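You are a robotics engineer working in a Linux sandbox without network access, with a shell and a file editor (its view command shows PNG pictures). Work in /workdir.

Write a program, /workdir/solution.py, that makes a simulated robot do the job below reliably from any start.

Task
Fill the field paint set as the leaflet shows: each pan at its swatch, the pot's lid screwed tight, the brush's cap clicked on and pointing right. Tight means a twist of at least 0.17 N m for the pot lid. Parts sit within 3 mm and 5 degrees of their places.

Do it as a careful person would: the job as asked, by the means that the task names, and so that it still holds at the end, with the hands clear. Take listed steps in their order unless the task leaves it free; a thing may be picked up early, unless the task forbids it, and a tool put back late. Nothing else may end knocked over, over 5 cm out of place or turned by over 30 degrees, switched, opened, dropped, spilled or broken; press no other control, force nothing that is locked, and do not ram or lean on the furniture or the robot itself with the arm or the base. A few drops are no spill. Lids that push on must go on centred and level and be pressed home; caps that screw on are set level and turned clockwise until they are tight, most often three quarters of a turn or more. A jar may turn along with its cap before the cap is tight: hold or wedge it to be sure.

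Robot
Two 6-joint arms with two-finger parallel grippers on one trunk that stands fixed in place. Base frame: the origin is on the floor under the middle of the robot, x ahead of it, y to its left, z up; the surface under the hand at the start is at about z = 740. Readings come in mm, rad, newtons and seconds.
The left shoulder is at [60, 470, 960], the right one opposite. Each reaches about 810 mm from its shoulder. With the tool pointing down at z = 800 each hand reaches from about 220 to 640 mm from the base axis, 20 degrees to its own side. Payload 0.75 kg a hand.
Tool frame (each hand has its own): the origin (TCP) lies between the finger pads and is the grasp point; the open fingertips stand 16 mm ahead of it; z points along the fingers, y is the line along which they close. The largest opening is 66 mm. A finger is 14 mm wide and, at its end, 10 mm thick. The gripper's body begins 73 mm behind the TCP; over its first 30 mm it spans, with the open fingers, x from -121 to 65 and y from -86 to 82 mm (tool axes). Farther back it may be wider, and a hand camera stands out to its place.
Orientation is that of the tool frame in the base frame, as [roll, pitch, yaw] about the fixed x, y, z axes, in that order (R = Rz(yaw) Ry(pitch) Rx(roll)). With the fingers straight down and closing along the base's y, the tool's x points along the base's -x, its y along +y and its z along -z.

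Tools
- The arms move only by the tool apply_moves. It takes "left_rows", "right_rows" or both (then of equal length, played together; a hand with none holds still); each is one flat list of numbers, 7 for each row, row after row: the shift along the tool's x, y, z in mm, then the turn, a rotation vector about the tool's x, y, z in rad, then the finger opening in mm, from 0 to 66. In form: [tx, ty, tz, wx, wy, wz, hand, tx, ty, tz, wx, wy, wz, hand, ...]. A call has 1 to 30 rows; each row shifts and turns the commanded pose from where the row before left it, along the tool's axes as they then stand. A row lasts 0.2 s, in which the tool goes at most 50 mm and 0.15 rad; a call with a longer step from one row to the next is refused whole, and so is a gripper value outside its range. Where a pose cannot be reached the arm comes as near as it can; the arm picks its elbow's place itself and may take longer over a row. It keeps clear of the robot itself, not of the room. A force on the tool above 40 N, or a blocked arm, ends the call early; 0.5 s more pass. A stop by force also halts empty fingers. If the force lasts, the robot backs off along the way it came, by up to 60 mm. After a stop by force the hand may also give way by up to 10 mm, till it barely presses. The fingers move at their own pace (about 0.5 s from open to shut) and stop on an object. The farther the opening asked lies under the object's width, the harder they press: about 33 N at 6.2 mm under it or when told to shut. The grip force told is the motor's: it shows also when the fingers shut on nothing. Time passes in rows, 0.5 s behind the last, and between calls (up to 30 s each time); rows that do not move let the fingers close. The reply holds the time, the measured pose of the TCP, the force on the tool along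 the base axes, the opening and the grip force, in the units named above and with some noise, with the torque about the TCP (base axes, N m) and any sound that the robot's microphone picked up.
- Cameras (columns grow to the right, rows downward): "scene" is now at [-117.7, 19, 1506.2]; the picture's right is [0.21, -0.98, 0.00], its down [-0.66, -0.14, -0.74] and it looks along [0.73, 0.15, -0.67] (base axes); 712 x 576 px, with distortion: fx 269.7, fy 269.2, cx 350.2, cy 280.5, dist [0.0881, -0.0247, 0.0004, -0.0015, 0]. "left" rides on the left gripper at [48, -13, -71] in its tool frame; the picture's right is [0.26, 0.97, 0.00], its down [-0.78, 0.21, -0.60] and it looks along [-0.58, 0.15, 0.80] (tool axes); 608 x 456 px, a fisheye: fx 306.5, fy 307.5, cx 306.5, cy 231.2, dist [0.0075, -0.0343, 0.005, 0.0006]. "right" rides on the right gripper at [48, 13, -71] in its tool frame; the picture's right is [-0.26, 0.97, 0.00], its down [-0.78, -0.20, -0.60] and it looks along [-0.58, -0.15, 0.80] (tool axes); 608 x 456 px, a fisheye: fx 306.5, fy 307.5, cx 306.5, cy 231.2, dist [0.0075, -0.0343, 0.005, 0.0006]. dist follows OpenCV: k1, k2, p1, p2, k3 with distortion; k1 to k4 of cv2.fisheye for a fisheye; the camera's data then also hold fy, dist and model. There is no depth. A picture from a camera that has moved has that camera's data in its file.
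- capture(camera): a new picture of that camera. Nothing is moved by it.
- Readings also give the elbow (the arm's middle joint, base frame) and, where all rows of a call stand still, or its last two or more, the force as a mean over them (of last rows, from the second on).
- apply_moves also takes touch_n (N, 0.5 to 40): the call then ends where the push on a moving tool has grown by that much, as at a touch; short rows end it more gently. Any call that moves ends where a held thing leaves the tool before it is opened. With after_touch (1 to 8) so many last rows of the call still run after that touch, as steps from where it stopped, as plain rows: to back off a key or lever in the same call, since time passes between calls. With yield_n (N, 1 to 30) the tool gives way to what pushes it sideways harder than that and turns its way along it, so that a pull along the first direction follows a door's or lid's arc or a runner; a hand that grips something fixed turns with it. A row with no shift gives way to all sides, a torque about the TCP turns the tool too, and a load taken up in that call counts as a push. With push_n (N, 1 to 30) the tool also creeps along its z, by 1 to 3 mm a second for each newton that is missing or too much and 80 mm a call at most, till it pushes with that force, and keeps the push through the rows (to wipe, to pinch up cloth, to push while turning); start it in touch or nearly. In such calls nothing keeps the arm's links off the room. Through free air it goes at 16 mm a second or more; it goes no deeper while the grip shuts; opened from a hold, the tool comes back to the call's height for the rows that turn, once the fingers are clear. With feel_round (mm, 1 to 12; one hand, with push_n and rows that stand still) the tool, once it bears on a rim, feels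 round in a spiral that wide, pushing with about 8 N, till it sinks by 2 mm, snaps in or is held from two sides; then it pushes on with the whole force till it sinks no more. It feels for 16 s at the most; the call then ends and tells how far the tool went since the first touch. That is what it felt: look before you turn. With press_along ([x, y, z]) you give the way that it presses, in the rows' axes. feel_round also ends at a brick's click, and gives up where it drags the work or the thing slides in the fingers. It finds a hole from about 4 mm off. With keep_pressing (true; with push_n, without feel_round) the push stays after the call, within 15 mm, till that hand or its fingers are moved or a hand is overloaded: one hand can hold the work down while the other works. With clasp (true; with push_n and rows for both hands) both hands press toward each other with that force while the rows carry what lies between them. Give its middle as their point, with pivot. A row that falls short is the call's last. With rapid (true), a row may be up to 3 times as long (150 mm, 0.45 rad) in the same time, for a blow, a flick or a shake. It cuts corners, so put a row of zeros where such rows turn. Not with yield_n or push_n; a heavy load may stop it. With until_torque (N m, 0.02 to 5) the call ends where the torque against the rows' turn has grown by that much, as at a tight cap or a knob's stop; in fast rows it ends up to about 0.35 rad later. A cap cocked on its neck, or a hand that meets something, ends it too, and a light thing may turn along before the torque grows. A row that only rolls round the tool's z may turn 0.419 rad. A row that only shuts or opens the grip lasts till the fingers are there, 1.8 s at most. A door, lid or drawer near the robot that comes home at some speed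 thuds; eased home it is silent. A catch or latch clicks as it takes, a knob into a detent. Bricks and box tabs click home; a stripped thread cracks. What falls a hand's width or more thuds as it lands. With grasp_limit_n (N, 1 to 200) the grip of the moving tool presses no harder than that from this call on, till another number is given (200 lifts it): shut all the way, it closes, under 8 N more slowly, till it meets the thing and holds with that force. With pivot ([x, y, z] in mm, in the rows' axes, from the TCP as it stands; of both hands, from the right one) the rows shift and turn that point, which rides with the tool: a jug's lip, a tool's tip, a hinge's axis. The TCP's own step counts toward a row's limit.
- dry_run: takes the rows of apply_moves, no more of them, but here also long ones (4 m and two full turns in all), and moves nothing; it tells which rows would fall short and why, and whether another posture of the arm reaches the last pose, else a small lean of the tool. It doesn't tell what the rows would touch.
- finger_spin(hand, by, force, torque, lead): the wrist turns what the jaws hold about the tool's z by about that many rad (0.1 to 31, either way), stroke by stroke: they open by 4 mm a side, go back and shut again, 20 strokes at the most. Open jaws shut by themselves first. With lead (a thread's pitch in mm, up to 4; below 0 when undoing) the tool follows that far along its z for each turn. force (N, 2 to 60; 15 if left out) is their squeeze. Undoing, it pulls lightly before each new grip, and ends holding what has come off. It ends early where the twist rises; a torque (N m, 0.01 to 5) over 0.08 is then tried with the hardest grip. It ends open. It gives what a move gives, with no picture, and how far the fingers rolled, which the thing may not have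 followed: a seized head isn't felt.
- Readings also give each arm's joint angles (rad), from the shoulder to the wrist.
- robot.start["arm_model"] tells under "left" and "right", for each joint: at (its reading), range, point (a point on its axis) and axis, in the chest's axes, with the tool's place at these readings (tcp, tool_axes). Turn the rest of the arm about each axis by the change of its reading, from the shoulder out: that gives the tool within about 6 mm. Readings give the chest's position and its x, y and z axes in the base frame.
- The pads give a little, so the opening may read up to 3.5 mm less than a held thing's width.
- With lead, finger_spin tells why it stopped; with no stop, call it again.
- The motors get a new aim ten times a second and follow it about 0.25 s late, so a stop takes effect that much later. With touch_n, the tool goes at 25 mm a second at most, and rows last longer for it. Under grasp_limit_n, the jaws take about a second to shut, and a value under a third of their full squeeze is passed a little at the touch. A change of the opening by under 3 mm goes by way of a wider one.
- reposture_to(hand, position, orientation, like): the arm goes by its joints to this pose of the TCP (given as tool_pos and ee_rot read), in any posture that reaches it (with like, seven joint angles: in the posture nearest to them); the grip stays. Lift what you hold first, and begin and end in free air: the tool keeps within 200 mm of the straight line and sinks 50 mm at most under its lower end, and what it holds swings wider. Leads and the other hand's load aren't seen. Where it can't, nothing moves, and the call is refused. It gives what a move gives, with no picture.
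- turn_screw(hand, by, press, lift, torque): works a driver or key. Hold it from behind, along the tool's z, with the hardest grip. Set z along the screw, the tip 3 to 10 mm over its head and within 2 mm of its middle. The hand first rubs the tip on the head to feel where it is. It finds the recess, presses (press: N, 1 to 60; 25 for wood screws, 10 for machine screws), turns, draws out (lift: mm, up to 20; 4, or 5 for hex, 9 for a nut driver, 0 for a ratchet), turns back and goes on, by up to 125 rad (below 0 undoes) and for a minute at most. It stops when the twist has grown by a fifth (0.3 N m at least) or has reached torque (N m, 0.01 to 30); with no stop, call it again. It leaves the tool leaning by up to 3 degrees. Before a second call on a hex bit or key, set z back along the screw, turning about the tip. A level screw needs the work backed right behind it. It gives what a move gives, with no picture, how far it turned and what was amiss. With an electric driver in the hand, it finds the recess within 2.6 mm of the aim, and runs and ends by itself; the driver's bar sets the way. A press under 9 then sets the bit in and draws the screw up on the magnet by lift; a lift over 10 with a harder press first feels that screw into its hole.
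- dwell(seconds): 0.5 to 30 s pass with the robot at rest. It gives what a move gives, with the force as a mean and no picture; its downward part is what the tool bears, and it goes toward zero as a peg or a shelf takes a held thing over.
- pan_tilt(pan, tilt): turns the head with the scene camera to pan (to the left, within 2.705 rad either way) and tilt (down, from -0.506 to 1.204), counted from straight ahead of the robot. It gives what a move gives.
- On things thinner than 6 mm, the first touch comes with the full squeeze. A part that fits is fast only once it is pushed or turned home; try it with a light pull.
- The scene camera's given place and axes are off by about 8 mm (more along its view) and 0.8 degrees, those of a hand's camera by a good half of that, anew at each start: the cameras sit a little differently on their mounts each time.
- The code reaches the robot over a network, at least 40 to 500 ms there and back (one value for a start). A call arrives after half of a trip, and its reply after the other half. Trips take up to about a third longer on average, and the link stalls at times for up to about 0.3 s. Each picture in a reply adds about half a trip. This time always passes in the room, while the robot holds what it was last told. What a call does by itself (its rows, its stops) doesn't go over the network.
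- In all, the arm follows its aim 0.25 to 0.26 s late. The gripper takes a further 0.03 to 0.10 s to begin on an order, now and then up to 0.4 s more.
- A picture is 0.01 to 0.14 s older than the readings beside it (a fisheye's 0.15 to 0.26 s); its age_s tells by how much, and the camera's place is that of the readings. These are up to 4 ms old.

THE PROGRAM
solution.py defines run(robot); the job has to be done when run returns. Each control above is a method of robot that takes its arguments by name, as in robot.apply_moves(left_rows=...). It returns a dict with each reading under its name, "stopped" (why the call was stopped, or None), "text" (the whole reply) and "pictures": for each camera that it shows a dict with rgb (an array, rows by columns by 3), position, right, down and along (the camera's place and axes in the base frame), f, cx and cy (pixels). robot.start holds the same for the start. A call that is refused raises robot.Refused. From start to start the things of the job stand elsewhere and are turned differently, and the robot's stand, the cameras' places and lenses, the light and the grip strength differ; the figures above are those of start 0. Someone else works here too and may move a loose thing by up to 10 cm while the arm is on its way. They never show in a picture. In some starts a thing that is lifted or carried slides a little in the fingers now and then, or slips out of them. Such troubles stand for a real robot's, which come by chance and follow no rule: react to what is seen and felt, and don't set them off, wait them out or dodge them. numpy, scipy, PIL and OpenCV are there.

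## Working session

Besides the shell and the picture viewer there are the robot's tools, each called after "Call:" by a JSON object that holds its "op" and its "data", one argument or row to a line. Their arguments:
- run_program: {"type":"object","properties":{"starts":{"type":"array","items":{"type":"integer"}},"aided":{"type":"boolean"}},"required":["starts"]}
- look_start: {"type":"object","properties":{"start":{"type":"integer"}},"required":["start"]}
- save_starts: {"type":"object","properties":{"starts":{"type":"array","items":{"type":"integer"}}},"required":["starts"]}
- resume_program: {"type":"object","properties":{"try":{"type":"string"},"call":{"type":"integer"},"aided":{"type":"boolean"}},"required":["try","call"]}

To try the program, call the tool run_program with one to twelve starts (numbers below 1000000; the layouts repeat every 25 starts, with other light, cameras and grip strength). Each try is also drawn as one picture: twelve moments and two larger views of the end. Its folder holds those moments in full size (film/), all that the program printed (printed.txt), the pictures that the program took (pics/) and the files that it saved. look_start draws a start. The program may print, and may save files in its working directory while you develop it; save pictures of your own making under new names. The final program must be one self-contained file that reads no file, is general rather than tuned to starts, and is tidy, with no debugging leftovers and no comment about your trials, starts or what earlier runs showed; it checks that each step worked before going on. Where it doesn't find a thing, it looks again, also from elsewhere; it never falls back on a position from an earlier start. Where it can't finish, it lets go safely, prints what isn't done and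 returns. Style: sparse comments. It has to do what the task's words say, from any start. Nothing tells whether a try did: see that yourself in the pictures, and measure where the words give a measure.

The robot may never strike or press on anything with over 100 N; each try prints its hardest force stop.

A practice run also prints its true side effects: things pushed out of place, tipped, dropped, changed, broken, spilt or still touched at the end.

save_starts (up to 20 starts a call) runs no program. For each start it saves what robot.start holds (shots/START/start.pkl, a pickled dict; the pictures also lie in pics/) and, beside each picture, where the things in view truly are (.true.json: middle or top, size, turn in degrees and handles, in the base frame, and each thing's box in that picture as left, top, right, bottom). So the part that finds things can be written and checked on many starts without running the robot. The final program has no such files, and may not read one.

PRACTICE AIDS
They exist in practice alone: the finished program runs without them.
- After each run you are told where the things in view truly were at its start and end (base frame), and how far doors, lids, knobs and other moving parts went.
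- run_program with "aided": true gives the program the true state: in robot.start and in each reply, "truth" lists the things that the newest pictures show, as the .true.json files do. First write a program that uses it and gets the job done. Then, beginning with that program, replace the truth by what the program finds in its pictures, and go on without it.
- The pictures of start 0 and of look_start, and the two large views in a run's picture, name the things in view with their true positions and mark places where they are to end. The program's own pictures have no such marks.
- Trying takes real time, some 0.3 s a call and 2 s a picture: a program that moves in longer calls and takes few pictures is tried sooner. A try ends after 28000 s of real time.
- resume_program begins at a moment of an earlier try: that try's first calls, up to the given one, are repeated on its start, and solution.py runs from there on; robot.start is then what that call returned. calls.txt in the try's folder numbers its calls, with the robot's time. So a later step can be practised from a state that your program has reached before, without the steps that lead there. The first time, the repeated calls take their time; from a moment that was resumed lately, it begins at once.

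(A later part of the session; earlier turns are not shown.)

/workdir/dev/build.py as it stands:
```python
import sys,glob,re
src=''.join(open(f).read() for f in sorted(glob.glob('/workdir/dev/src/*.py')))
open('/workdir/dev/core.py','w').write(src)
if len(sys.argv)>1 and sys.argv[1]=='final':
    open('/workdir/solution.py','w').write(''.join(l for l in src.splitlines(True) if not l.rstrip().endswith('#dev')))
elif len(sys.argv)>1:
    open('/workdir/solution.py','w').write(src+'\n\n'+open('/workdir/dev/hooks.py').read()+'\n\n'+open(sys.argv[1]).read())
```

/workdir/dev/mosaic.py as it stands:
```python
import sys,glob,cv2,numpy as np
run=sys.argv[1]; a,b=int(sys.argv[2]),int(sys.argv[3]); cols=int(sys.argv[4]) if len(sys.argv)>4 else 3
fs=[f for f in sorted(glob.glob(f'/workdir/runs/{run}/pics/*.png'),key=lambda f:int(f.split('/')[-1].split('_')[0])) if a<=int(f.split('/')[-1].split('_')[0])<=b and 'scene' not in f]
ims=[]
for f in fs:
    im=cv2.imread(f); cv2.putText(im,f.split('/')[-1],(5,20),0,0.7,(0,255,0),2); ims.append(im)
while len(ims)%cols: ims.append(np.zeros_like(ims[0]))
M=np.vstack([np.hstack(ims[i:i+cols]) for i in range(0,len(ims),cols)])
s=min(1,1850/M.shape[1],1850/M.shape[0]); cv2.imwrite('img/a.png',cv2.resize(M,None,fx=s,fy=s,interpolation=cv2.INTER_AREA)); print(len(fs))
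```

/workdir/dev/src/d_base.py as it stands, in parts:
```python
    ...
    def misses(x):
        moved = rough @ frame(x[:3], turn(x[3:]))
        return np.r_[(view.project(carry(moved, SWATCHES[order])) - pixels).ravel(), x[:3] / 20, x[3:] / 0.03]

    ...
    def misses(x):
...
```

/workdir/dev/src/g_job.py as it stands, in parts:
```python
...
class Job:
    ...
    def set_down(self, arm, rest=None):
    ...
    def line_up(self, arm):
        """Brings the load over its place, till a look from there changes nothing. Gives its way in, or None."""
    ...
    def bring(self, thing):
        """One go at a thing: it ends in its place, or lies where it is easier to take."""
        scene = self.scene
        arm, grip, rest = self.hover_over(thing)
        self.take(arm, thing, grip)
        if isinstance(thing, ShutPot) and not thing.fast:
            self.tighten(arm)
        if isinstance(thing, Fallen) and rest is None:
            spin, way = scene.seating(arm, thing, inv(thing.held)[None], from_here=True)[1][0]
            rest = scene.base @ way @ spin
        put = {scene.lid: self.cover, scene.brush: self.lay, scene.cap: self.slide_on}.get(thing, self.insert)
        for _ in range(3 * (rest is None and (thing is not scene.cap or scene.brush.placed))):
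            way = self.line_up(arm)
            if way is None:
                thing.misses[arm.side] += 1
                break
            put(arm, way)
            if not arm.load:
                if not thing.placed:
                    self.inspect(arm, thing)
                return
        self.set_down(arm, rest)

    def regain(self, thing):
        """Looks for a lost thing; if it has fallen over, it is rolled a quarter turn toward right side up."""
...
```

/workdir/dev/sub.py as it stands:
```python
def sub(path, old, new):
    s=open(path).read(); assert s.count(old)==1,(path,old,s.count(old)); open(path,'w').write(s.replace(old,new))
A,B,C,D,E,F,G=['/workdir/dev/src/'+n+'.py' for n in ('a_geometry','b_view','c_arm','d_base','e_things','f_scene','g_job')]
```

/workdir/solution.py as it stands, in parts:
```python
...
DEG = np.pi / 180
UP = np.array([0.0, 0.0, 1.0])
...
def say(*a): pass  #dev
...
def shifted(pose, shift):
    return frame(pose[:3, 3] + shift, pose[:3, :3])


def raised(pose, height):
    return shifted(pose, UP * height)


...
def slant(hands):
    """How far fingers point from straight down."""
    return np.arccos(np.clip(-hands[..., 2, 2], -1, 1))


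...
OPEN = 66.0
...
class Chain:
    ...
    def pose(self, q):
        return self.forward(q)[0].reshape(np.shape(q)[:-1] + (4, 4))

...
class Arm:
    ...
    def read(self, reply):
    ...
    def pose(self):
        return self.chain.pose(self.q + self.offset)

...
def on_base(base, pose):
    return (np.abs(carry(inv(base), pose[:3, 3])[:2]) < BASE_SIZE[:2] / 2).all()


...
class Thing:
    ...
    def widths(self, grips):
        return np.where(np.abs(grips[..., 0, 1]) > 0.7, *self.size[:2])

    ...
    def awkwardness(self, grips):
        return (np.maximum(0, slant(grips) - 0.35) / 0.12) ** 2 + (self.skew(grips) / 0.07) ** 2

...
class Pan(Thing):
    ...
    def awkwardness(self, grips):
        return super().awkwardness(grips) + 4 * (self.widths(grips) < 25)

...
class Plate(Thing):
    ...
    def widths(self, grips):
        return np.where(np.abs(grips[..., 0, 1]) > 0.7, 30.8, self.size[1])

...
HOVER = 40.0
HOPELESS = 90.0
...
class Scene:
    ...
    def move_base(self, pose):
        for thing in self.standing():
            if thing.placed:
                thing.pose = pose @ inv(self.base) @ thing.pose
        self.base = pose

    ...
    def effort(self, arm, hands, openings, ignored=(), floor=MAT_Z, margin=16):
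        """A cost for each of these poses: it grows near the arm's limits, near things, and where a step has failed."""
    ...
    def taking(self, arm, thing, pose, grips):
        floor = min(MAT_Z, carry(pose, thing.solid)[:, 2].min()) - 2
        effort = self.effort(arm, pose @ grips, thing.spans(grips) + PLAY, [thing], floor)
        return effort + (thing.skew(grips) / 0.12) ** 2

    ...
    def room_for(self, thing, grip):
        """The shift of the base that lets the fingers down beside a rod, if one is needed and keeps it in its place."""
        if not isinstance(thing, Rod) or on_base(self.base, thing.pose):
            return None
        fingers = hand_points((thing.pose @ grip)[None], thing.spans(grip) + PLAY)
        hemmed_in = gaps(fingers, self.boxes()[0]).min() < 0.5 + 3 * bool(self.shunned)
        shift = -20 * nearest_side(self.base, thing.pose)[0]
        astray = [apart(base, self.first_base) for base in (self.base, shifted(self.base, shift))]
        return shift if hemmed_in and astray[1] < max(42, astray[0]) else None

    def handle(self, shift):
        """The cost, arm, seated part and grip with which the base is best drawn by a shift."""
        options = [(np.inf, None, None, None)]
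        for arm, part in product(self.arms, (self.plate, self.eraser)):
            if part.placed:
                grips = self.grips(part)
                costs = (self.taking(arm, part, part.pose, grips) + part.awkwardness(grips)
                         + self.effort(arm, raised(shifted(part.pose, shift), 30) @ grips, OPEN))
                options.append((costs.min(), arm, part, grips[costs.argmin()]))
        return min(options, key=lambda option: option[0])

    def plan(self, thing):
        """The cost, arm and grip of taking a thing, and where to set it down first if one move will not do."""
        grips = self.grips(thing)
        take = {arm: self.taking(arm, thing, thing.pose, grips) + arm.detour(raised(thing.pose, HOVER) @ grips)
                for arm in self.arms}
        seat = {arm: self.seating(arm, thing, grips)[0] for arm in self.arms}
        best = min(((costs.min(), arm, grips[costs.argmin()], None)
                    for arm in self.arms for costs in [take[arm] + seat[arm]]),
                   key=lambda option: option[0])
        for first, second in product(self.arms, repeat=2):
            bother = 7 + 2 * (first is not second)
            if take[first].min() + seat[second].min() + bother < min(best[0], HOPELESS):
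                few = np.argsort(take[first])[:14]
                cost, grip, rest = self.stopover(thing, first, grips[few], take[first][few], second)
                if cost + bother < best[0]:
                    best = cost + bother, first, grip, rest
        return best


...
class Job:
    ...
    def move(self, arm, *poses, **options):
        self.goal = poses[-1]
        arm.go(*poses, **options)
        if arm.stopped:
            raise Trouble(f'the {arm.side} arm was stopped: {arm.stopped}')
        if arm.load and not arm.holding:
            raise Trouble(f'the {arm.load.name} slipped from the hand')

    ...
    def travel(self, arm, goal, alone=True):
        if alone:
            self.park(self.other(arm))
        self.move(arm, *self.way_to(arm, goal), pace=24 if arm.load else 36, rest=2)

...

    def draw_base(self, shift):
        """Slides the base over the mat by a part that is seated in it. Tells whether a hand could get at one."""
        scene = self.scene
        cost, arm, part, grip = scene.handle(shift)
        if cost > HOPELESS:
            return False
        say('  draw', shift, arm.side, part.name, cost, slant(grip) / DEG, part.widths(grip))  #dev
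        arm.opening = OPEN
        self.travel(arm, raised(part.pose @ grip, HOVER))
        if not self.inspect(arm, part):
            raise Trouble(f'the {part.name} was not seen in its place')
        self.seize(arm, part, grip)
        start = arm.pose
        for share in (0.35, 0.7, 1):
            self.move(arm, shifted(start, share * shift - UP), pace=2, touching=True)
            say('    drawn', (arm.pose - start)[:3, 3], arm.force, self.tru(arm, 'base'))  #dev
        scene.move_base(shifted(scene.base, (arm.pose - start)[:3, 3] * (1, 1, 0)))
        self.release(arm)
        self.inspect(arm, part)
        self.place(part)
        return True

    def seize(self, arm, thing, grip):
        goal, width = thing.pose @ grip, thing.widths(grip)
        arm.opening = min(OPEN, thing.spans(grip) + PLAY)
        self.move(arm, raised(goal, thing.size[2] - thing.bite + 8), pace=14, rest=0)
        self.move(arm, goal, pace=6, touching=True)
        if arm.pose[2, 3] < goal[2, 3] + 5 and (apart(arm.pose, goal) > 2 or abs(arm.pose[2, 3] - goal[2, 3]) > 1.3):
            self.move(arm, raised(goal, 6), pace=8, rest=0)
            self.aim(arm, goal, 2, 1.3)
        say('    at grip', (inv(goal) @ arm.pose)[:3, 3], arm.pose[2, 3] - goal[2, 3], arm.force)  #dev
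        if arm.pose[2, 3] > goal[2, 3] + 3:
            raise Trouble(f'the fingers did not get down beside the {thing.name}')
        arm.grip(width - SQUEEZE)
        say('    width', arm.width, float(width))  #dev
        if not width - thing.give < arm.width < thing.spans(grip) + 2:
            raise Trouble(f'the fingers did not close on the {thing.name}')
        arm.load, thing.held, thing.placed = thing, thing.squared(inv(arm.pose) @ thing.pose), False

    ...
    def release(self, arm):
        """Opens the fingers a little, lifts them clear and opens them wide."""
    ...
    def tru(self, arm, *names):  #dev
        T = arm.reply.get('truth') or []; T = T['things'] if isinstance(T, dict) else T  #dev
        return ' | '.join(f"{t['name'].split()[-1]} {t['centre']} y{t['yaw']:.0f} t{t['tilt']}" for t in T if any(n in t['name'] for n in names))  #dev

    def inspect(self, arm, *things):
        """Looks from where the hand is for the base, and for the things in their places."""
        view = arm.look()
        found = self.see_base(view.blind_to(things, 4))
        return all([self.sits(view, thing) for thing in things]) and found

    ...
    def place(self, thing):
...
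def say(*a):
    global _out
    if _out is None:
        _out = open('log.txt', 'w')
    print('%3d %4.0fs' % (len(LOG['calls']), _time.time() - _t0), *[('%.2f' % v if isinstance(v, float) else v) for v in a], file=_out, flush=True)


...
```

```bash
cd /workdir/dev; cp final_048.py ../solution.py; for d in ../runs/049_*; do echo == $d; awk '/GAP/{f=1} f' $d/log.txt | grep -E "GAP|draw|TROUBLE|==|plan|sits|STOP|Error|at grip|width" | cut -c1-170; done
```

```text
== ../runs/049_start300
 86  267s GAP 41.08
 86  267s   draw [ 1.43 23.96 -0.08] left mixing plate 1.65 0.51 48.0
 88  270s   sits mixing plate [-0.39 -0.22 -0.  ] [-0.28 -0.34 -0.03] 0.96 1.00 88
 90  272s     at grip [ 0.18 -0.4   0.81] -0.81 [-1.2 -0.2  1.6]
 91  274s     width 47.00 48.00
 92  277s     drawn [0.41 3.99 0.55] [ 2.3 -5.5 -2.1] base [389.0, 85.0, 760.0] y-94 t0
 93  281s     drawn [ 0.82 12.89  0.89] [ 2.9 -5.9 -3. ] base [389.0, 94.0, 760.0] y-95 t0
 94  285s     drawn [ 1.56 19.35  0.36] [ 3.4 -5.  -1.5] base [389.0, 100.0, 760.0] y-95 t0
 98  289s   sits mixing plate [-0.32 -0.25  0.09] [-0.28 -0.26  0.31] 0.98 1.00 98
 98  289s GAP 21.25
 98  289s   draw [ 0.99 12.48 -0.01] left mixing plate 1.53 0.33 48.0
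100  294s   sits mixing plate [-0.25 -0.21  0.02] [-0.24 -0.36  0.29] 0.96 1.00 100
102  296s     at grip [ 0.06  0.53 -0.58] 0.58 [-0.5 -0.1  2. ]
103  297s     width 46.90 48.00
104  299s     drawn [0.26 0.25 1.03] [ 2.  -5.2 -2.3] base [389.0, 100.0, 760.0] y-95 t0
105  303s     drawn [0.62 4.99 0.55] [ 1.8 -5.7 -1.2] base [390.0, 105.0, 760.0] y-96 t0
106  306s     drawn [1.16 9.86 1.38] [ 2.  -4.3 -2.2] base [390.0, 110.0, 760.0] y-96 t0
110  310s   sits mixing plate [-0.36  0.22 -0.02] [-0.17 -0.32  0.13] 0.97 1.00 110
110  310s GAP 11.31
110  310s == brush
110  310s   draw [ -1.93 -19.91   0.03] left mixing plate 1.66 0.42 48.0
112  313s   sits mixing plate [-0.37  0.24  0.05] [-0.22 -0.32  0.16] 0.96 1.00 112
114  314s     at grip [-0.94  0.18  0.16] -0.17 [0.3 0.1 1.6]
115  316s     width 47.00 48.00
116  319s     drawn [ 0.8  -5.59  0.1 ] [-3.   5.6  3.1] base [391.0, 105.0, 760.0] y-96 t0
117  322s     drawn [  0.79 -10.8   -0.02] [-3.   5.6  1.5] base [391.0, 100.0, 760.0] y-95 t0
118  326s     drawn [  0.91 -16.95   0.19] [-2.4  6.4  3.3] base [391.0, 94.0, 760.0] y-95 t0
122  329s   sits mixing plate [ 0.67  0.66 -0.  ] [-0.36 -0.32 -0.05] 0.97 1.00 122
122  330s   plan brush left 3.47 lean 0.00 skew 0.00 None
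124  333s   plan brush left 1.03 lean 0.00 skew 0.00 None
126  334s     at grip [-0.6   0.63 -0.07] 0.07 [ 1.1 -0.7  1.2]
127  335s     width 10.20 12.00
138  350s   sits brush [ 3.96 -0.12  0.08] [ 0.11  1.65 -0.17] 0.89 1.00 138
== ../runs/049_start302
 82  234s GAP 41.42
 82  234s   draw [ 0.54 23.99 -0.1 ] right eraser 1.62 1.28 35.8
 85  241s   sits eraser [ 0.9  -0.08  1.73] [-0.15 12.21  0.16] 0.94 1.00 85
    job.draw_base(nearest_side(s.base,s.brush.pose)[0]*min(24,gap-random.uniform(3,9)))
  File "solution.py", line 1909, in draw_base
== ../runs/049_start305
 80  241s GAP 42.79
 80  241s   draw [ 0.51 23.99 -0.01] left mixing plate 1.47 0.18 48.0
 82  243s   sits mixing plate [0.38 0.48 0.05] [-0.38 -0.35 -0.19] 1.00 1.00 82
 84  245s     at grip [ 0.54  0.06 -0.34] 0.34 [-0.4 -0.5  1.5]
 85  247s     width 46.80 48.00
 86  250s     drawn [-1.09  5.37  0.66] [ 3.3 -6.5 -3.1] base [390.0, 60.0, 760.0] y-91 t0
 87  253s     drawn [-0.92 12.96  0.8 ] [ 3.2 -5.8 -1.3] base [390.0, 67.0, 760.0] y-92 t0
 88  257s     drawn [-0.27 20.59  1.4 ] [ 2.8 -5.6 -1.2] base [390.0, 75.0, 760.0] y-92 t0
 92  262s   sits mixing plate [-0.31 -0.09  0.1 ] [-0.26 -0.3   0.1 ] 0.98 1.00 92
 92  262s GAP 22.70
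 92  262s   draw [ 0.79 18.83 -0.02] left mixing plate 1.48 0.37 48.0
 94  264s   sits mixing plate [-0.26 -0.07  0.03] [-0.32 -0.33  0.1 ] 1.00 1.00 94
 98  268s     at grip [ 0.54 -0.46  0.14] -0.14 [ 0.7 -0.3  1.6]
 99  269s     width 47.30 48.00
100  273s     drawn [-0.95  3.06  0.32] [ 2.5 -6.1 -2.1] base [389.0, 78.0, 760.0] y-92 t0
101  277s     drawn [0.04 9.11 0.99] [ 3.1 -5.7 -2.3] base [389.0, 84.0, 760.0] y-93 t0
102  280s     drawn [ 0.26 14.85  0.91] [ 2.6 -5.6 -1.8] base [389.0, 89.0, 760.0] y-93 t0
106  284s   sits mixing plate [-0.36 -0.05  0.17] [-0.38 -0.36  0.1 ] 0.97 1.00 106
106  284s GAP 7.70
106  284s == brush
106  285s   draw [ -1.2  -19.96   0.03] left mixing plate 1.45 0.47 48.0
108  287s   sits mixing plate [-0.26  0.    0.05] [-0.29 -0.32  0.12] 1.00 1.00 108
112  290s     at grip [-0.11  0.47  0.4 ] -0.40 [ 0.  -1.   1.3]
113  294s     width 47.20 48.00
114  298s     drawn [ 0.66 -4.46  0.3 ] [-3.4  6.3  3.3] base [390.0, 86.0, 760.0] y-93 t0
115  302s     drawn [  0.83 -11.22   0.38] [-2.5  7.7  3.4] base [390.0, 79.0, 760.0] y-93 t0
116  306s     drawn [  0.93 -16.57   0.17] [-2.8  6.8  2.7] base [390.0, 74.0, 760.0] y-92 t0
120  309s   sits mixing plate [0.73 0.72 0.03] [-0.28 -0.25 -0.01] 0.99 1.00 120
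120  309s   plan brush left 3.58 lean 0.00 skew 0.00 None
122  313s   plan brush left 1.20 lean 0.00 skew 0.00 None
124  315s     at grip [-0.25 -0.14  0.14] -0.14 [0.5 0.1 0.9]
125  316s     width 10.20 12.00
137  332s   sits brush [ 2.6  -0.44  0.17] [-0.15  0.53 -0.65] 0.78 1.00 137
== ../runs/049_start307
 99  271s GAP 40.40
 99  272s   draw [-0.91 23.98  0.12] left mixing plate 1.61 0.11 48.0
101  274s   sits mixing plate [ 0.48 -0.22  0.15] [-0.39 -0.3   0.01] 0.98 1.00 101
103  276s     at grip [ 0.24  1.48 -0.91] 0.90 [ 0.1 -1.5  1.1]
104  277s     width 47.10 48.00
105  280s     drawn [-0.95  5.32  1.71] [ 2.2 -6.4 -1.4] base [368.0, -3.0, 760.0] y-89 t0
106  284s     drawn [-0.85 12.85  1.89] [ 0.4 -3.9 -2.5] base [368.0, 4.0, 760.0] y-89 t0
107  288s     drawn [-0.86 20.19  1.45] [ 2.5 -5.2 -2.8] base [367.0, 12.0, 760.0] y-89 t0
111  292s   sits mixing plate [-0.24  0.33  0.09] [-0.24 -0.27  0.18] 0.98 1.00 111
111  292s GAP 21.19
111  292s   draw [-0.36 14.99  0.06] left mixing plate 1.46 0.13 48.0
113  294s   sits mixing plate [-0.23  0.33  0.1 ] [-0.29 -0.29  0.18] 0.98 1.00 113
115  297s     at grip [-0.27  0.27 -0.71] 0.71 [ 0.5 -1.   1. ]
116  298s     width 46.90 48.00
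117  300s     drawn [-0.23  1.2   0.94] [ 2.7 -6.4 -1.4] base [367.0, 13.0, 760.0] y-89 t0
118  304s     drawn [-0.68  6.67  2.1 ] [ 2.4 -5.4 -1.4] base [367.0, 18.0, 760.0] y-89 t0
119  307s     drawn [-1.29 10.63  2.95] [ 0.8 -5.7 -2. ] base [367.0, 22.0, 760.0] y-89 t0
123  311s   sits mixing plate [-0.16  0.1  -0.18] [-0.27 -0.51 -0.17] 0.98 1.00 123
123  311s GAP 10.19
123  311s == brush
123  311s   draw [  0.42 -20.    -0.11] right eraser 1.68 1.11 35.8
126  317s   sits eraser [-0.09 -0.27 -0.01] [0.23 0.97 0.3 ] 0.96 1.00 126
130  320s     at grip [-0.94  0.15 -0.06] 0.06 [0.8 1.5 0.5]
131  322s     width 34.80 35.80
132  324s     drawn [-0.49 -4.23  1.67] [ 3.5  6.7 -1.1] base [366.0, 19.0, 760.0] y-89 t0
133  327s     drawn [ -0.4  -10.74   2.25] [ 3.3  7.9 -0.9] base [366.0, 12.0, 760.0] y-88 t0
134  331s     drawn [  0.05 -16.96   2.32] [ 2.4  8.8 -1.7] base [367.0, 7.0, 760.0] y-88 t0
138  334s   sits eraser [ 0.49  0.18 -0.02] [0.12 0.93 0.59] 0.80 1.00 138
138  335s   plan brush left 3.43 lean 0.00 skew 0.00 None
141  340s   plan brush left 1.06 lean 0.00 skew 0.00 None
143  342s     at grip [-0.57 -0.01  0.62] -0.62 [ 1.3 -0.7  1.3]
144  343s     width 10.40 12.00
154  356s   sits brush [ 3.28 -0.27  0.17] [ 0.17  1.22 -0.07] 0.70 1.00 154
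== ../runs/049_start309
 79  252s GAP 45.89
 79  252s   draw [-0.85 23.99 -0.01] left mixing plate 1.49 0.59 48.0
 81  255s   sits mixing plate [-0.45 -0.22  0.02] [-0.2  -0.35  0.05] 0.99 1.00 81
 83  257s     at grip [-0.2   0.01 -0.42] 0.42 [0.  0.  1.2]
 84  259s     width 46.80 48.00
 85  263s     drawn [-1.66  5.48  0.52] [ 2.6 -8.3 -1.8] base [336.0, -70.0, 760.0] y-88 t0
 86  267s     drawn [-1.99 13.41  1.24] [ 3.6 -6.9 -2.6] base [335.0, -62.0, 760.0] y-89 t0
 87  271s     drawn [-2.03 20.82  1.63] [ 1.6 -7.7 -1.7] base [334.0, -54.0, 760.0] y-89 t0
 91  276s   sits mixing plate [-0.22  0.15  0.06] [-0.37 -0.31  0.18] 0.96 1.00 91
 91  276s GAP 24.97
 91  276s   draw [-0.37 17.48 -0.01] left mixing plate 1.40 0.50 48.0
 93  279s   sits mixing plate [-0.18  0.2   0.04] [-0.37 -0.34  0.21] 0.97 1.00 93
 97  282s     at grip [-0.78 -0.44  0.11] -0.11 [ 0.5 -0.5  1.4]
 98  283s     width 47.10 48.00
 99  287s     drawn [-0.58  2.56  0.44] [ 3.2 -8.1 -1.8] base [334.0, -52.0, 760.0] y-89 t0
100  292s     drawn [-0.92  8.19  0.69] [ 1.9 -4.4 -0.9] base [333.0, -47.0, 760.0] y-89 t0
101  295s     drawn [-1.69 13.3   1.04] [ 3.  -8.  -2.4] base [332.0, -42.0, 760.0] y-89 t0
105  300s   sits mixing plate [-0.39 -0.48  0.06] [-0.36 -0.31 -0.1 ] 0.97 1.00 105
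105  300s GAP 12.10
105  300s == brush
105  300s   draw [  0.24 -20.     0.02] left mixing plate 1.42 0.48 48.0
107  303s   sits mixing plate [-0.34 -0.43 -0.03] [-0.41 -0.36 -0.08] 0.97 1.00 107
109  305s     at grip [-0.42 -0.84  0.87] -0.87 [-0.6 -0.6  0.4]
110  306s     width 47.10 48.00
111  310s     drawn [ 1.34 -4.83 -0.12] [-3.1  9.   4. ] base [332.0, -45.0, 760.0] y-89 t0
112  314s     drawn [  2.4  -11.66  -0.1 ] [-2.3  8.7  4. ] base [334.0, -52.0, 760.0] y-89 t0
113  318s     drawn [  2.68 -17.45  -0.19] [-2.7  8.4  2.9] base [334.0, -58.0, 760.0] y-89 t0
117  322s   sits mixing plate [ 0.74  0.72 -0.05] [-0.32 -0.34 -0.06] 0.97 1.00 117
117  322s   plan brush left 3.83 lean 8.00 skew 0.00 None
119  326s   plan brush left 1.50 lean 8.00 skew 0.00 None
121  328s     at grip [-0.05 -0.24 -0.44] 0.44 [-0.5  1.1  2. ]
122  329s     width 10.30 12.00
132  344s   sits brush [5.21 0.28 0.13] [ 0.12  1.85 -0.68] 0.83 1.00 132
== ../runs/049_start320
 75  235s GAP 45.11
 75  235s   draw [-0.11 24.    0.1 ] left eraser 1.40 0.53 35.8
 77  237s   sits eraser [0.37 0.11 0.26] [-0.12  0.46  0.43] 0.90 1.00 77
 79  239s     at grip [ 0.15  0.44 -0.95] 0.94 [-0.9 -0.3  2. ]
 80  241s     width 34.90 35.80
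 81  244s     drawn [-1.06  6.2   2.66] [ 2.5 -7.3 -1.2] base [340.0, 23.0, 760.0] y-91 t0
 82  247s     drawn [-1.35 12.23  4.19] [ 1.2 -7.6 -0.4] base [340.0, 29.0, 760.0] y-91 t0
 83  251s     drawn [ 0.7  20.81  5.46] [ 1.5 -5.4 -0.3] base [340.0, 33.0, 760.0] y-92 t0
 87  255s   sits eraser [-4.35  2.35  4.95] [0.02 0.07 1.37] 0.90 1.00 87
 87  255s == eraser
 87  256s   plan eraser left 1.78 lean 0.39 skew 0.00 None
 89  259s   plan eraser left 1.43 lean 0.10 skew 0.00 None
 93  263s     at grip [1.02 0.68 0.73] -0.73 [ 0.3 -0.3  1.3]
 94  264s     width 35.00 35.80
107  285s   sits eraser [ 0.02 -0.1  -0.06] [0.41 1.01 0.05] 0.93 1.00 107
107  285s GAP 30.67
107  285s   draw [ 0.29 24.    0.07] left mixing plate 1.38 0.05 48.0
109  288s   sits mixing plate [0.57 0.59 0.04] [-0.39 -0.32 -0.05] 0.97 1.00 109
111  289s     at grip [ 1.47 -0.83  1.2 ] -1.19 [-0.1  0.6  1. ]
112  292s     width 47.10 48.00
113  296s     drawn [-0.31  4.61  1.19] [ 1.7 -5.7 -1. ] base [338.0, 35.0, 760.0] y-92 t0
114  300s     drawn [-0.45 14.41  0.71] [ 2.6 -5.6 -1.7] base [338.0, 44.0, 760.0] y-92 t0
115  303s     drawn [ 0.63 20.8   1.27] [ 1.2 -6.4 -1.5] base [338.0, 51.0, 760.0] y-92 t0
119  307s   sits mixing plate [-0.3   0.09  0.06] [-0.35 -0.39  0.17] 0.98 1.00 119
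119  307s GAP 10.21
119  307s == brush
119  307s   draw [ -0.55 -19.99  -0.09] left mixing plate 1.55 0.18 48.0
121  310s   sits mixing plate [-0.24  0.11 -0.01] [-0.25 -0.33  0.22] 0.99 1.00 121
123  311s     at grip [ 0.53 -0.88  0.97] -0.97 [-0.5  0.   1.4]
124  312s     width 46.90 48.00
125  315s     drawn [ 0.78 -3.68  0.21] [-1.4  6.   4.6] base [338.0, 49.0, 760.0] y-92 t0
126  319s     drawn [  0.82 -11.73  -0.06] [-2.9  7.7  4.7] base [338.0, 41.0, 760.0] y-91 t0
127  322s     drawn [  1.99 -15.73  -0.14] [-0.2  6.1  5.5] base [339.0, 36.0, 760.0] y-92 t0
131  327s   sits mixing plate [ 0.41 -0.21 -0.05] [-0.21 -0.3  -0.16] 0.98 1.00 131
131  327s   plan brush left 3.56 lean 0.00 skew 0.00 None
133  330s   plan brush left 1.29 lean 0.00 skew 0.00 None
135  332s     at grip [-0.13 -0.42  0.4 ] -0.40 [ 0.  -0.5  1. ]
136  333s     width 10.50 12.00
146  348s   sits brush [5.46 0.87 0.17] [ 0.28  0.44 -0.15] 0.85 1.00 146
```

```bash
cd /workdir/dev; export OMP_NUM_THREADS=1 OPENBLAS_NUM_THREADS=1; cat > p58.py <<'EOF'
from sub import *
s=open(F).read(); a=s.index('    def handle(self, shift):'); b=s.index('    def plan(self, thing):'); open(F,'w').write(s[:a]+s[b:])
sub(F,"        if not isinstance(thing, Rod) or on_base(self.base, thing.pose):","        if not (isinstance(thing, Rod) and self.plate.placed) or on_base(self.base, thing.pose):")
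s=open(G).read(); a=s.index('    def draw_base(self, shift):'); b=s.index('    def seize(self')
open(G,'w').write(s[:a]+'''    def draw_base(self, shift):
        """Slides the base over the mat by the plate that is seated in it. Tells whether a hand could get at that."""
        scene, plate = self.scene, self.scene.plate
        grips = scene.grips(plate)
        costs = np.array([scene.taking(arm, plate, plate.pose, grips) + plate.awkwardness(grips)
                          + scene.effort(arm, shifted(plate.pose, shift + UP * 30) @ grips, OPEN) for arm in self.arms])
        if costs.min() > HOPELESS:
            return False
        arm, grip = self.arms[costs.min(1).argmin()], grips[costs.min(0).argmin()]
        say('  draw', shift, arm.side, costs.min(), slant(grip) / DEG, plate.widths(grip))  #dev
        arm.opening = OPEN
        self.travel(arm, raised(plate.pose @ grip, HOVER))
        if self.inspect(arm, plate):
            self.seize(arm, plate, grip)
            start, press = arm.pose, 1.0
            for share in (0.35, 0.7, 1):
                self.move(arm, shifted(start, share * shift - UP * press), pace=2, touching=True)
                say('    drawn', (arm.pose - start)[:3, 3], arm.force, self.tru(arm, 'base'))  #dev
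                press += max(0, arm.pose[2, 3] - start[2, 3] - 1)
            scene.move_base(shifted(scene.base, (arm.pose - start)[:3, 3] * (1, 1, 0)))
            self.release(arm)
            self.inspect(arm, plate)
        self.place(plate)
        return True

'''+s[b:])
EOF
python3 p58.py; python3 build.py final; python3 lint.py; cp ../solution.py final_050.py; cp final_048.py ../solution.py; python3 mosaic.py 048_start432 259 320 5; sed -n 225,290p ../runs/048_start432/calls.txt | awk '{printf "%s:%s:%s ", $1,$2,substr($4,1,1)}'
```

```text
unused ['album', 'run', '_']
undefined []
calibrate {'album'}
long []
2349 lines
9
225:491.0:c 226:494.4:a 227:494.6:c 228:496.6:a 229:498.4:a 230:500.8:a 231:503.0:a 232:505.4:a 233:507.3:a 234:508.8:a 235:508.9:c 236:511.1:a 237:513.1:a 238:515.3:a 239:517.9:a 240:520.5:a 241:522.3:a 242:523.8:a 243:523.9:c 244:526.1:a 245:528.1:a 246:530.5:a 247:532.9:a 248:535.7:a 249:537.6:a 250:543.3:a 251:545.5:a 252:547.1:a 253:549.2:a 254:550.6:a 255:552.0:a 256:552.1:c 257:554.1:a 258:554.2:c 259:556.1:a 260:558.1:a 261:559.4:a 262:561.6:a 263:561.6:c 264:565.6:a 265:565.7:c 266:567.9:a 267:569.5:a 268:571.6:a 269:573.0:a 270:575.0:a 271:577.6:a 272:580.2:a 273:583.2:a 274:585.0:a 275:586.5:a 276:586.6:c 277:588.7:a 278:590.3:a 279:592.0:a 280:594.0:a 281:596.0:a 282:598.5:a 283:601.0:a 284:603.9:a 285:605.7:a 286:607.1:a 287:607.2:c 288:609.3:a 289:611.2:a 290:613.6:a 
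```

View /workdir/dev/img/a.png

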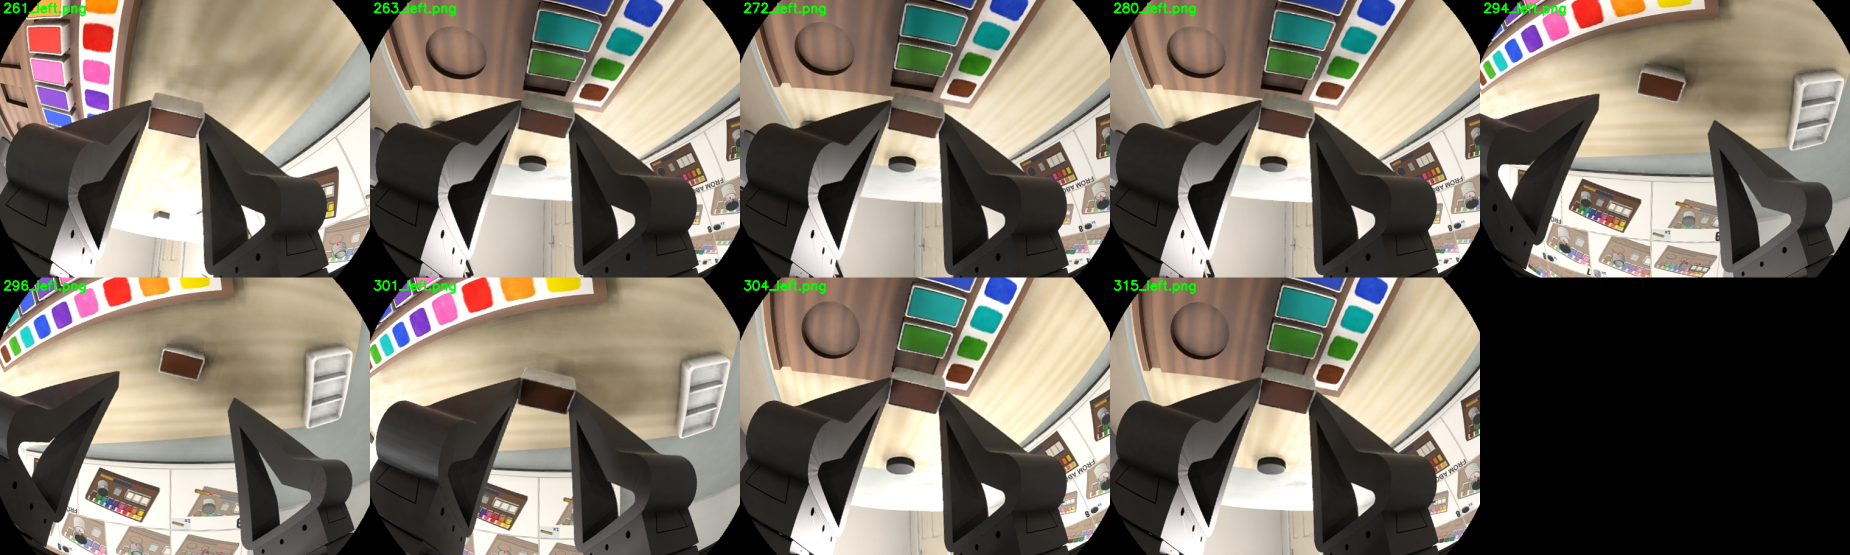

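```bash
cd /workdir/dev; export OMP_NUM_THREADS=1 OPENBLAS_NUM_THREADS=1; cat > p59.py <<'EOF'
from sub import *
sub(G,'''        for _ in range(3 * (rest is None and (thing is not scene.cap or scene.brush.placed))):
            way = self.line_up(arm)
            if way is None:
                thing.misses[arm.side] += 1
                break
''','''        bound_in = rest is None and (thing is not scene.cap or scene.brush.placed)
        for _ in range(3 * bound_in):
            way = self.line_up(arm)
            if way is None:
                break
''')
sub(G,'''                return
        self.set_down(arm, rest)
''','''                return
        thing.misses[arm.side] += bound_in
        self.set_down(arm, rest)
''')
EOF
python3 p59.py; sed -i 's/bound_in/going_in/g' src/g_job.py; echo 'run=logged(run)' > x27.py; python3 build.py x27.py
```

```text
(no output)
```

Call:
{"op": "run_program", "data": {
  "starts": [432,428,431,427],
  "aided": true
}}

```text
start 432: the program ran to its end; ended at 1010 s after 465 calls; force stops 0; side effects: none; picture: runs/050_start432/film.png
truly, at the start (base frame, mm): paint set base middle [371.0, -6.0, 760.0], turned -89.0 degrees; yellow full pan middle [565.0, 23.0, 757.0], turned -80.0 degrees; orange full pan middle [487.0, -87.0, 757.0], turned 173.0 degrees; red full pan middle [576.0, 82.0, 757.0], turned 168.0 degrees; pink full pan middle [516.0, -153.0, 757.0], turned 24.0 degrees; purple full pan middle [501.0, -4.0, 757.0], turned -103.0 degrees; blue full pan middle [582.0, -110.0, 757.0], turned 57.0 degrees; teal full pan middle [489.0, 94.0, 757.0], turned 148.0 degrees; green full pan middle [566.0, -29.0, 757.0], turned -85.0 degrees; brown full pan middle [500.0, 48.0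, 757.0], turned -85.0 degrees; mixing plate middle [538.0, 240.0, 758.0], turned 12.0 degrees; grey eraser middle [557.0, -256.0, 758.0], turned 171.0 degrees; water pot middle [310.0, -183.0, 771.0], turned 129.0 degrees; pocket brush middle [356.0, 153.0, 765.0], turned -89.0 degrees; pot lid middle [437.0, -253.0, 757.0], turned -133.0 degrees; brush cap middle [349.0, 217.0, 765.0], turned -89.0 degrees
truly, at the end (base frame, mm): paint set base middle [367.0, 4.0, 760.0], turned -87.0 degrees; yellow full pan middle [397.0, 98.0, 770.0], turned 92.0 degrees; orange full pan middle [398.0, 75.0, 770.0], turned -88.0 degrees; red full pan middle [399.0, 52.0, 770.0], turned 93.0 degrees; pink full pan middle [401.0, 29.0, 770.0], turned 92.0 degrees; purple full pan middle [401.0, 6.0, 770.0], turned -87.0 degrees; blue full pan middle [403.0, -17.0, 770.0], turned 93.0 degrees; teal full pan middle [403.0, -40.0, 770.0], turned 92.0 degrees; green full pan middle [405.0, -63.0, 770.0], turned 93.0 degrees; brown full pan middle [405.0, -86.0, 770.0], turned -87.0 degrees; mixing plate middle [337.0, 61.0, 771.0], turned -87.0 degrees; grey eraser middle [340.0, -14.0, 771.0], turned -88.0 degrees; water pot middle [343.0, -73.0, 784.0], turned 50.0 degrees; pocket brush middle [299.0, -36.0, 770.0], turned -177.0 degrees; pot lid middle [343.0, -73.0, 800.0], turned -31.0 degrees; brush cap middle [300.0, -75.0, 770.0], turned -177.0 degrees
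The paint set is filled.

start 428: the program ran to its end; ended at 1080 s after 482 calls; force stops 0; side effects: none; picture: runs/050_start428/film.png
truly, at the start (base frame, mm): paint set base middle [384.0, -23.0, 760.0], turned -92.0 degrees; yellow full pan middle [579.0, 32.0, 757.0], turned -21.0 degrees; orange full pan middle [508.0, -126.0, 757.0], turned 1.0 degrees; red full pan middle [577.0, 94.0, 757.0], turned 132.0 degrees; pink full pan middle [550.0, -160.0, 757.0], turned -24.0 degrees; purple full pan middle [515.0, -51.0, 757.0], turned -167.0 degrees; blue full pan middle [576.0, -109.0, 757.0], turned -106.0 degrees; teal full pan middle [495.0, 115.0, 757.0], turned 179.0 degrees; green full pan middle [578.0, -57.0, 757.0], turned -88.0 degrees; brown full pan middle [531.0, 12.0, 757.0], turned 119.0 degrees; mixing plate middle [484.0, 262.0, 756.0], turned 34.0 degrees; grey eraser middle [538.0, -306.0, 758.0], turned -22.0 degrees; water pot middle [317.0, -202.0, 771.0], turned -8.0 degrees; pocket brush middle [379.0, 137.0, 765.0], turned -92.0 degrees; pot lid middle [385.0, -192.0, 757.0], turned -2.0 degrees; brush cap middle [375.0, 202.0, 765.0], turned -92.0 degrees
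truly, at the end (base frame, mm): paint set base middle [380.0, -7.0, 760.0], turned -90.0 degrees; yellow full pan middle [415.0, 84.0, 770.0], turned -90.0 degrees; orange full pan middle [415.0, 61.0, 770.0], turned 90.0 degrees; red full pan middle [415.0, 38.0, 770.0], turned 90.0 degrees; pink full pan middle [414.0, 15.0, 770.0], turned 90.0 degrees; purple full pan middle [414.0, -8.0, 770.0], turned -90.0 degrees; blue full pan middle [414.0, -31.0, 770.0], turned -90.0 degrees; teal full pan middle [414.0, -53.0, 770.0], turned 90.0 degrees; green full pan middle [414.0, -76.0, 770.0], turned 90.0 degrees; brown full pan middle [413.0, -99.0, 770.0], turned 90.0 degrees; mixing plate middle [353.0, 51.0, 771.0], turned -90.0 degrees; grey eraser middle [353.0, -25.0, 771.0], turned 90.0 degrees; water pot middle [352.0, -83.0, 784.0], turned -118.0 degrees; pocket brush middle [310.0, -44.0, 770.0], turned 180.0 degrees; pot lid middle [352.0, -83.0, 800.0], turned 73.0 degrees; brush cap middle [309.0, -84.0, 770.0], turned 180.0 degrees
The paint set is filled.

start 431: the program ran to its end; ended at 1147 s after 471 calls; force stops 0; side effects: none; picture: runs/050_start431/film.png
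truly, at the start (base frame, mm): paint set base middle [376.0, -7.0, 760.0], turned -89.0 degrees; yellow full pan middle [570.0, 22.0, 757.0], turned -80.0 degrees; orange full pan middle [529.0, -134.0, 757.0], turned 148.0 degrees; red full pan middle [560.0, 77.0, 757.0], turned -46.0 degrees; pink full pan middle [519.0, -188.0, 757.0], turned -19.0 degrees; purple full pan middle [506.0, -5.0, 757.0], turned -103.0 degrees; blue full pan middle [572.0, -82.0, 757.0], turned -103.0 degrees; teal full pan middle [504.0, 131.0, 757.0], turned -51.0 degrees; green full pan middle [598.0, -35.0, 757.0], turned 56.0 degrees; brown full pan middle [505.0, 47.0, 757.0], turned -85.0 degrees; mixing plate middle [383.0, 315.0, 753.0], turned -58.0 degrees; grey eraser middle [320.0, -279.0, 758.0], turned 78.0 degrees; water pot middle [344.0, -208.0, 771.0], turned -89.0 degrees; pocket brush middle [361.0, 152.0, 765.0], turned -89.0 degrees; pot lid middle [429.0, -234.0, 757.0], turned 0.0 degrees; brush cap middle [354.0, 217.0, 765.0], turned -89.0 degrees
truly, at the end (base frame, mm): paint set base middle [375.0, 3.0, 760.0], turned -89.0 degrees; yellow full pan middle [409.0, 95.0, 770.0], turned -89.0 degrees; orange full pan middle [409.0, 72.0, 770.0], turned -89.0 degrees; red full pan middle [409.0, 49.0, 770.0], turned -89.0 degrees; pink full pan middle [409.0, 26.0, 770.0], turned 91.0 degrees; purple full pan middle [410.0, 3.0, 770.0], turned -89.0 degrees; blue full pan middle [410.0, -20.0, 770.0], turned -89.0 degrees; teal full pan middle [410.0, -43.0, 770.0], turned -89.0 degrees; green full pan middle [410.0, -65.0, 770.0], turned 91.0 degrees; brown full pan middle [411.0, -88.0, 770.0], turned -89.0 degrees; mixing plate middle [346.0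, 61.0, 771.0], turned -89.0 degrees; grey eraser middle [347.0, -14.0, 771.0], turned 91.0 degrees; water pot middle [349.0, -73.0, 784.0], turned 178.0 degrees; pocket brush middle [305.0, -35.0, 770.0], turned -179.0 degrees; pot lid middle [349.0, -73.0, 800.0], turned 96.0 degrees; brush cap middle [306.0, -75.0, 770.0], turned -179.0 degrees
The paint set is filled.

start 427: the program ran to its end; ended at 1028 s after 504 calls; force stops 0; side effects: none; picture: runs/050_start427/film.png
truly, at the start (base frame, mm): paint set base middle [391.0, -69.0, 760.0], turned -92.0 degrees; yellow full pan middle [607.0, -36.0, 757.0], turned 123.0 degrees; orange full pan middle [519.0, -125.0, 757.0], turned -83.0 degrees; red full pan middle [585.0, 55.0, 757.0], turned -14.0 degrees; pink full pan middle [518.0, -224.0, 757.0], turned 91.0 degrees; purple full pan middle [521.0, -73.0, 757.0], turned -106.0 degrees; blue full pan middle [610.0, -208.0, 757.0], turned 140.0 degrees; teal full pan middle [524.0, 31.0, 757.0], turned -83.0 degrees; green full pan middle [544.0, -162.0, 757.0], turned 78.0 degrees; brown full pan middle [522.0, -21.0, 757.0], turned -88.0 degrees; mixing plate middle [508.0, 234.0, 754.0], turned 131.0 degrees; grey eraser middle [539.0, -351.0, 758.0], turned 147.0 degrees; water pot middle [290.0, -306.0, 771.0], turned 116.0 degrees; pocket brush middle [384.0, 91.0, 765.0], turned -92.0 degrees; pot lid middle [435.0, -241.0, 757.0], turned 49.0 degrees; brush cap middle [381.0, 156.0, 765.0], turned -92.0 degrees
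truly, at the end (base frame, mm): paint set base middle [390.0, -60.0, 760.0], turned -92.0 degrees; yellow full pan middle [427.0, 31.0, 770.0], turned 88.0 degrees; orange full pan middle [426.0, 8.0, 770.0], turned -91.0 degrees; red full pan middle [426.0, -15.0, 770.0], turned -91.0 degrees; pink full pan middle [425.0, -38.0, 770.0], turned 89.0 degrees; purple full pan middle [424.0, -61.0, 770.0], turned -92.0 degrees; blue full pan middle [424.0, -84.0, 770.0], turned -91.0 degrees; teal full pan middle [423.0, -107.0, 770.0], turned -92.0 degrees; green full pan middle [422.0, -130.0, 770.0], turned 89.0 degrees; brown full pan middle [422.0, -153.0, 770.0], turned -92.0 degrees; mixing plate middle [364.0, -1.0, 771.0], turned 88.0 degrees; grey eraser middle [361.0, -76.0, 771.0], turned 89.0 degrees; water pot middle [360.0, -136.0, 784.0], turned 1.0 degrees; pocket brush middle [318.0, -95.0, 770.0], turned 178.0 degrees; pot lid middle [360.0, -136.0, 800.0], turned 114.0 degrees; brush cap middle [317.0, -135.0, 770.0], turned 178.0 degrees
The paint set is filled.
```

```bash
cd /workdir/dev; cp final_048.py ../solution.py; for d in ../runs/050_*; do echo == $d; grep -E "calib|residual|draw|TROUBLE|set down|STOP|Error|seek" $d/log.txt | grep -v "torque grew" | cut -c1-170; grep "==" $d/log.txt | awk '{print $4}' | uniq -c | awk '{printf "%s:%s ",$2,$1}'; echo; grep -c deeper $d/log.txt; done
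```

```text
== ../runs/050_start427
 13   18s residual 0.71
 13   18s calib 5 [ 0.    0.02  0.34 -1.34 -0.58 -0.77]
 24   35s residual 1.14
 24   35s calib 5 [ 0.34  0.08 -0.15 -0.41 -0.79  0.44]
 53  159s   set down yellow pan [ 367.86 -230.57  757.5 ] 90.00
 95  241s   set down yellow pan [ 367.86 -206.57  757.5 ] 112.50
440  771s   set down cap [439.86 105.43 757.  ] -112.50
yellow:3 orange:1 red:1 pink:1 purple:1 blue:1 teal:1 green:1 brown:1 eraser:1 mixing:1 pot:1 lid:2 pot:1 brush:1 cap:3 
16
== ../runs/050_start428
 13   21s residual 1.40
 13   21s calib 5 [ 0.   -0.02  0.21 -4.02 -0.69  3.82]
 24   42s residual 3.90
 24   42s calib 5 [-0.79 -0.22  0.38  1.61  1.27  0.62]
210  419s   set down green pan [ 434.71 -176.35  757.5 ] 180.00
421  790s   set down cap [506.71  39.65 757.  ] -45.00
yellow:2 orange:1 red:1 pink:1 purple:1 blue:1 teal:1 green:2 brown:1 eraser:1 mixing:1 pot:1 lid:2 pot:1 brush:1 cap:3 
15
== ../runs/050_start431
 13   21s residual 1.12
 13   21s calib 5 [ 0.   -0.16  0.24 -3.22  0.21 -2.05]
 24   42s residual 3.35
 24   42s calib 5 [-0.56  0.06 -0.17  0.79  2.32  1.4 ]
417  810s   set down cap [405.13 174.28 757.  ] -90.00
yellow:2 orange:1 red:1 pink:1 purple:1 blue:1 teal:1 green:1 brown:1 eraser:1 mixing:1 pot:1 lid:2 pot:1 brush:1 cap:3 
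14
== ../runs/050_start432
 13   19s residual 1.18
 13   19s calib 5 [ 0.   -0.26  0.15  0.88  1.61  0.27]
 24   40s residual 2.00
 24   40s calib 5 [-0.23  0.07 -0.85  1.08  1.56  1.52]
 50  155s   set down yellow pan [449.69 159.67 757.5 ] 0.00
207  407s   set down green pan [ 425.69 -152.33  757.5 ] 180.00
410  764s   set down cap [449.69 159.67 757.  ] 0.00
yellow:2 orange:1 red:1 pink:1 purple:1 blue:1 teal:1 green:2 brown:1 eraser:1 mixing:1 pot:1 lid:2 pot:1 brush:1 cap:3 
13
```

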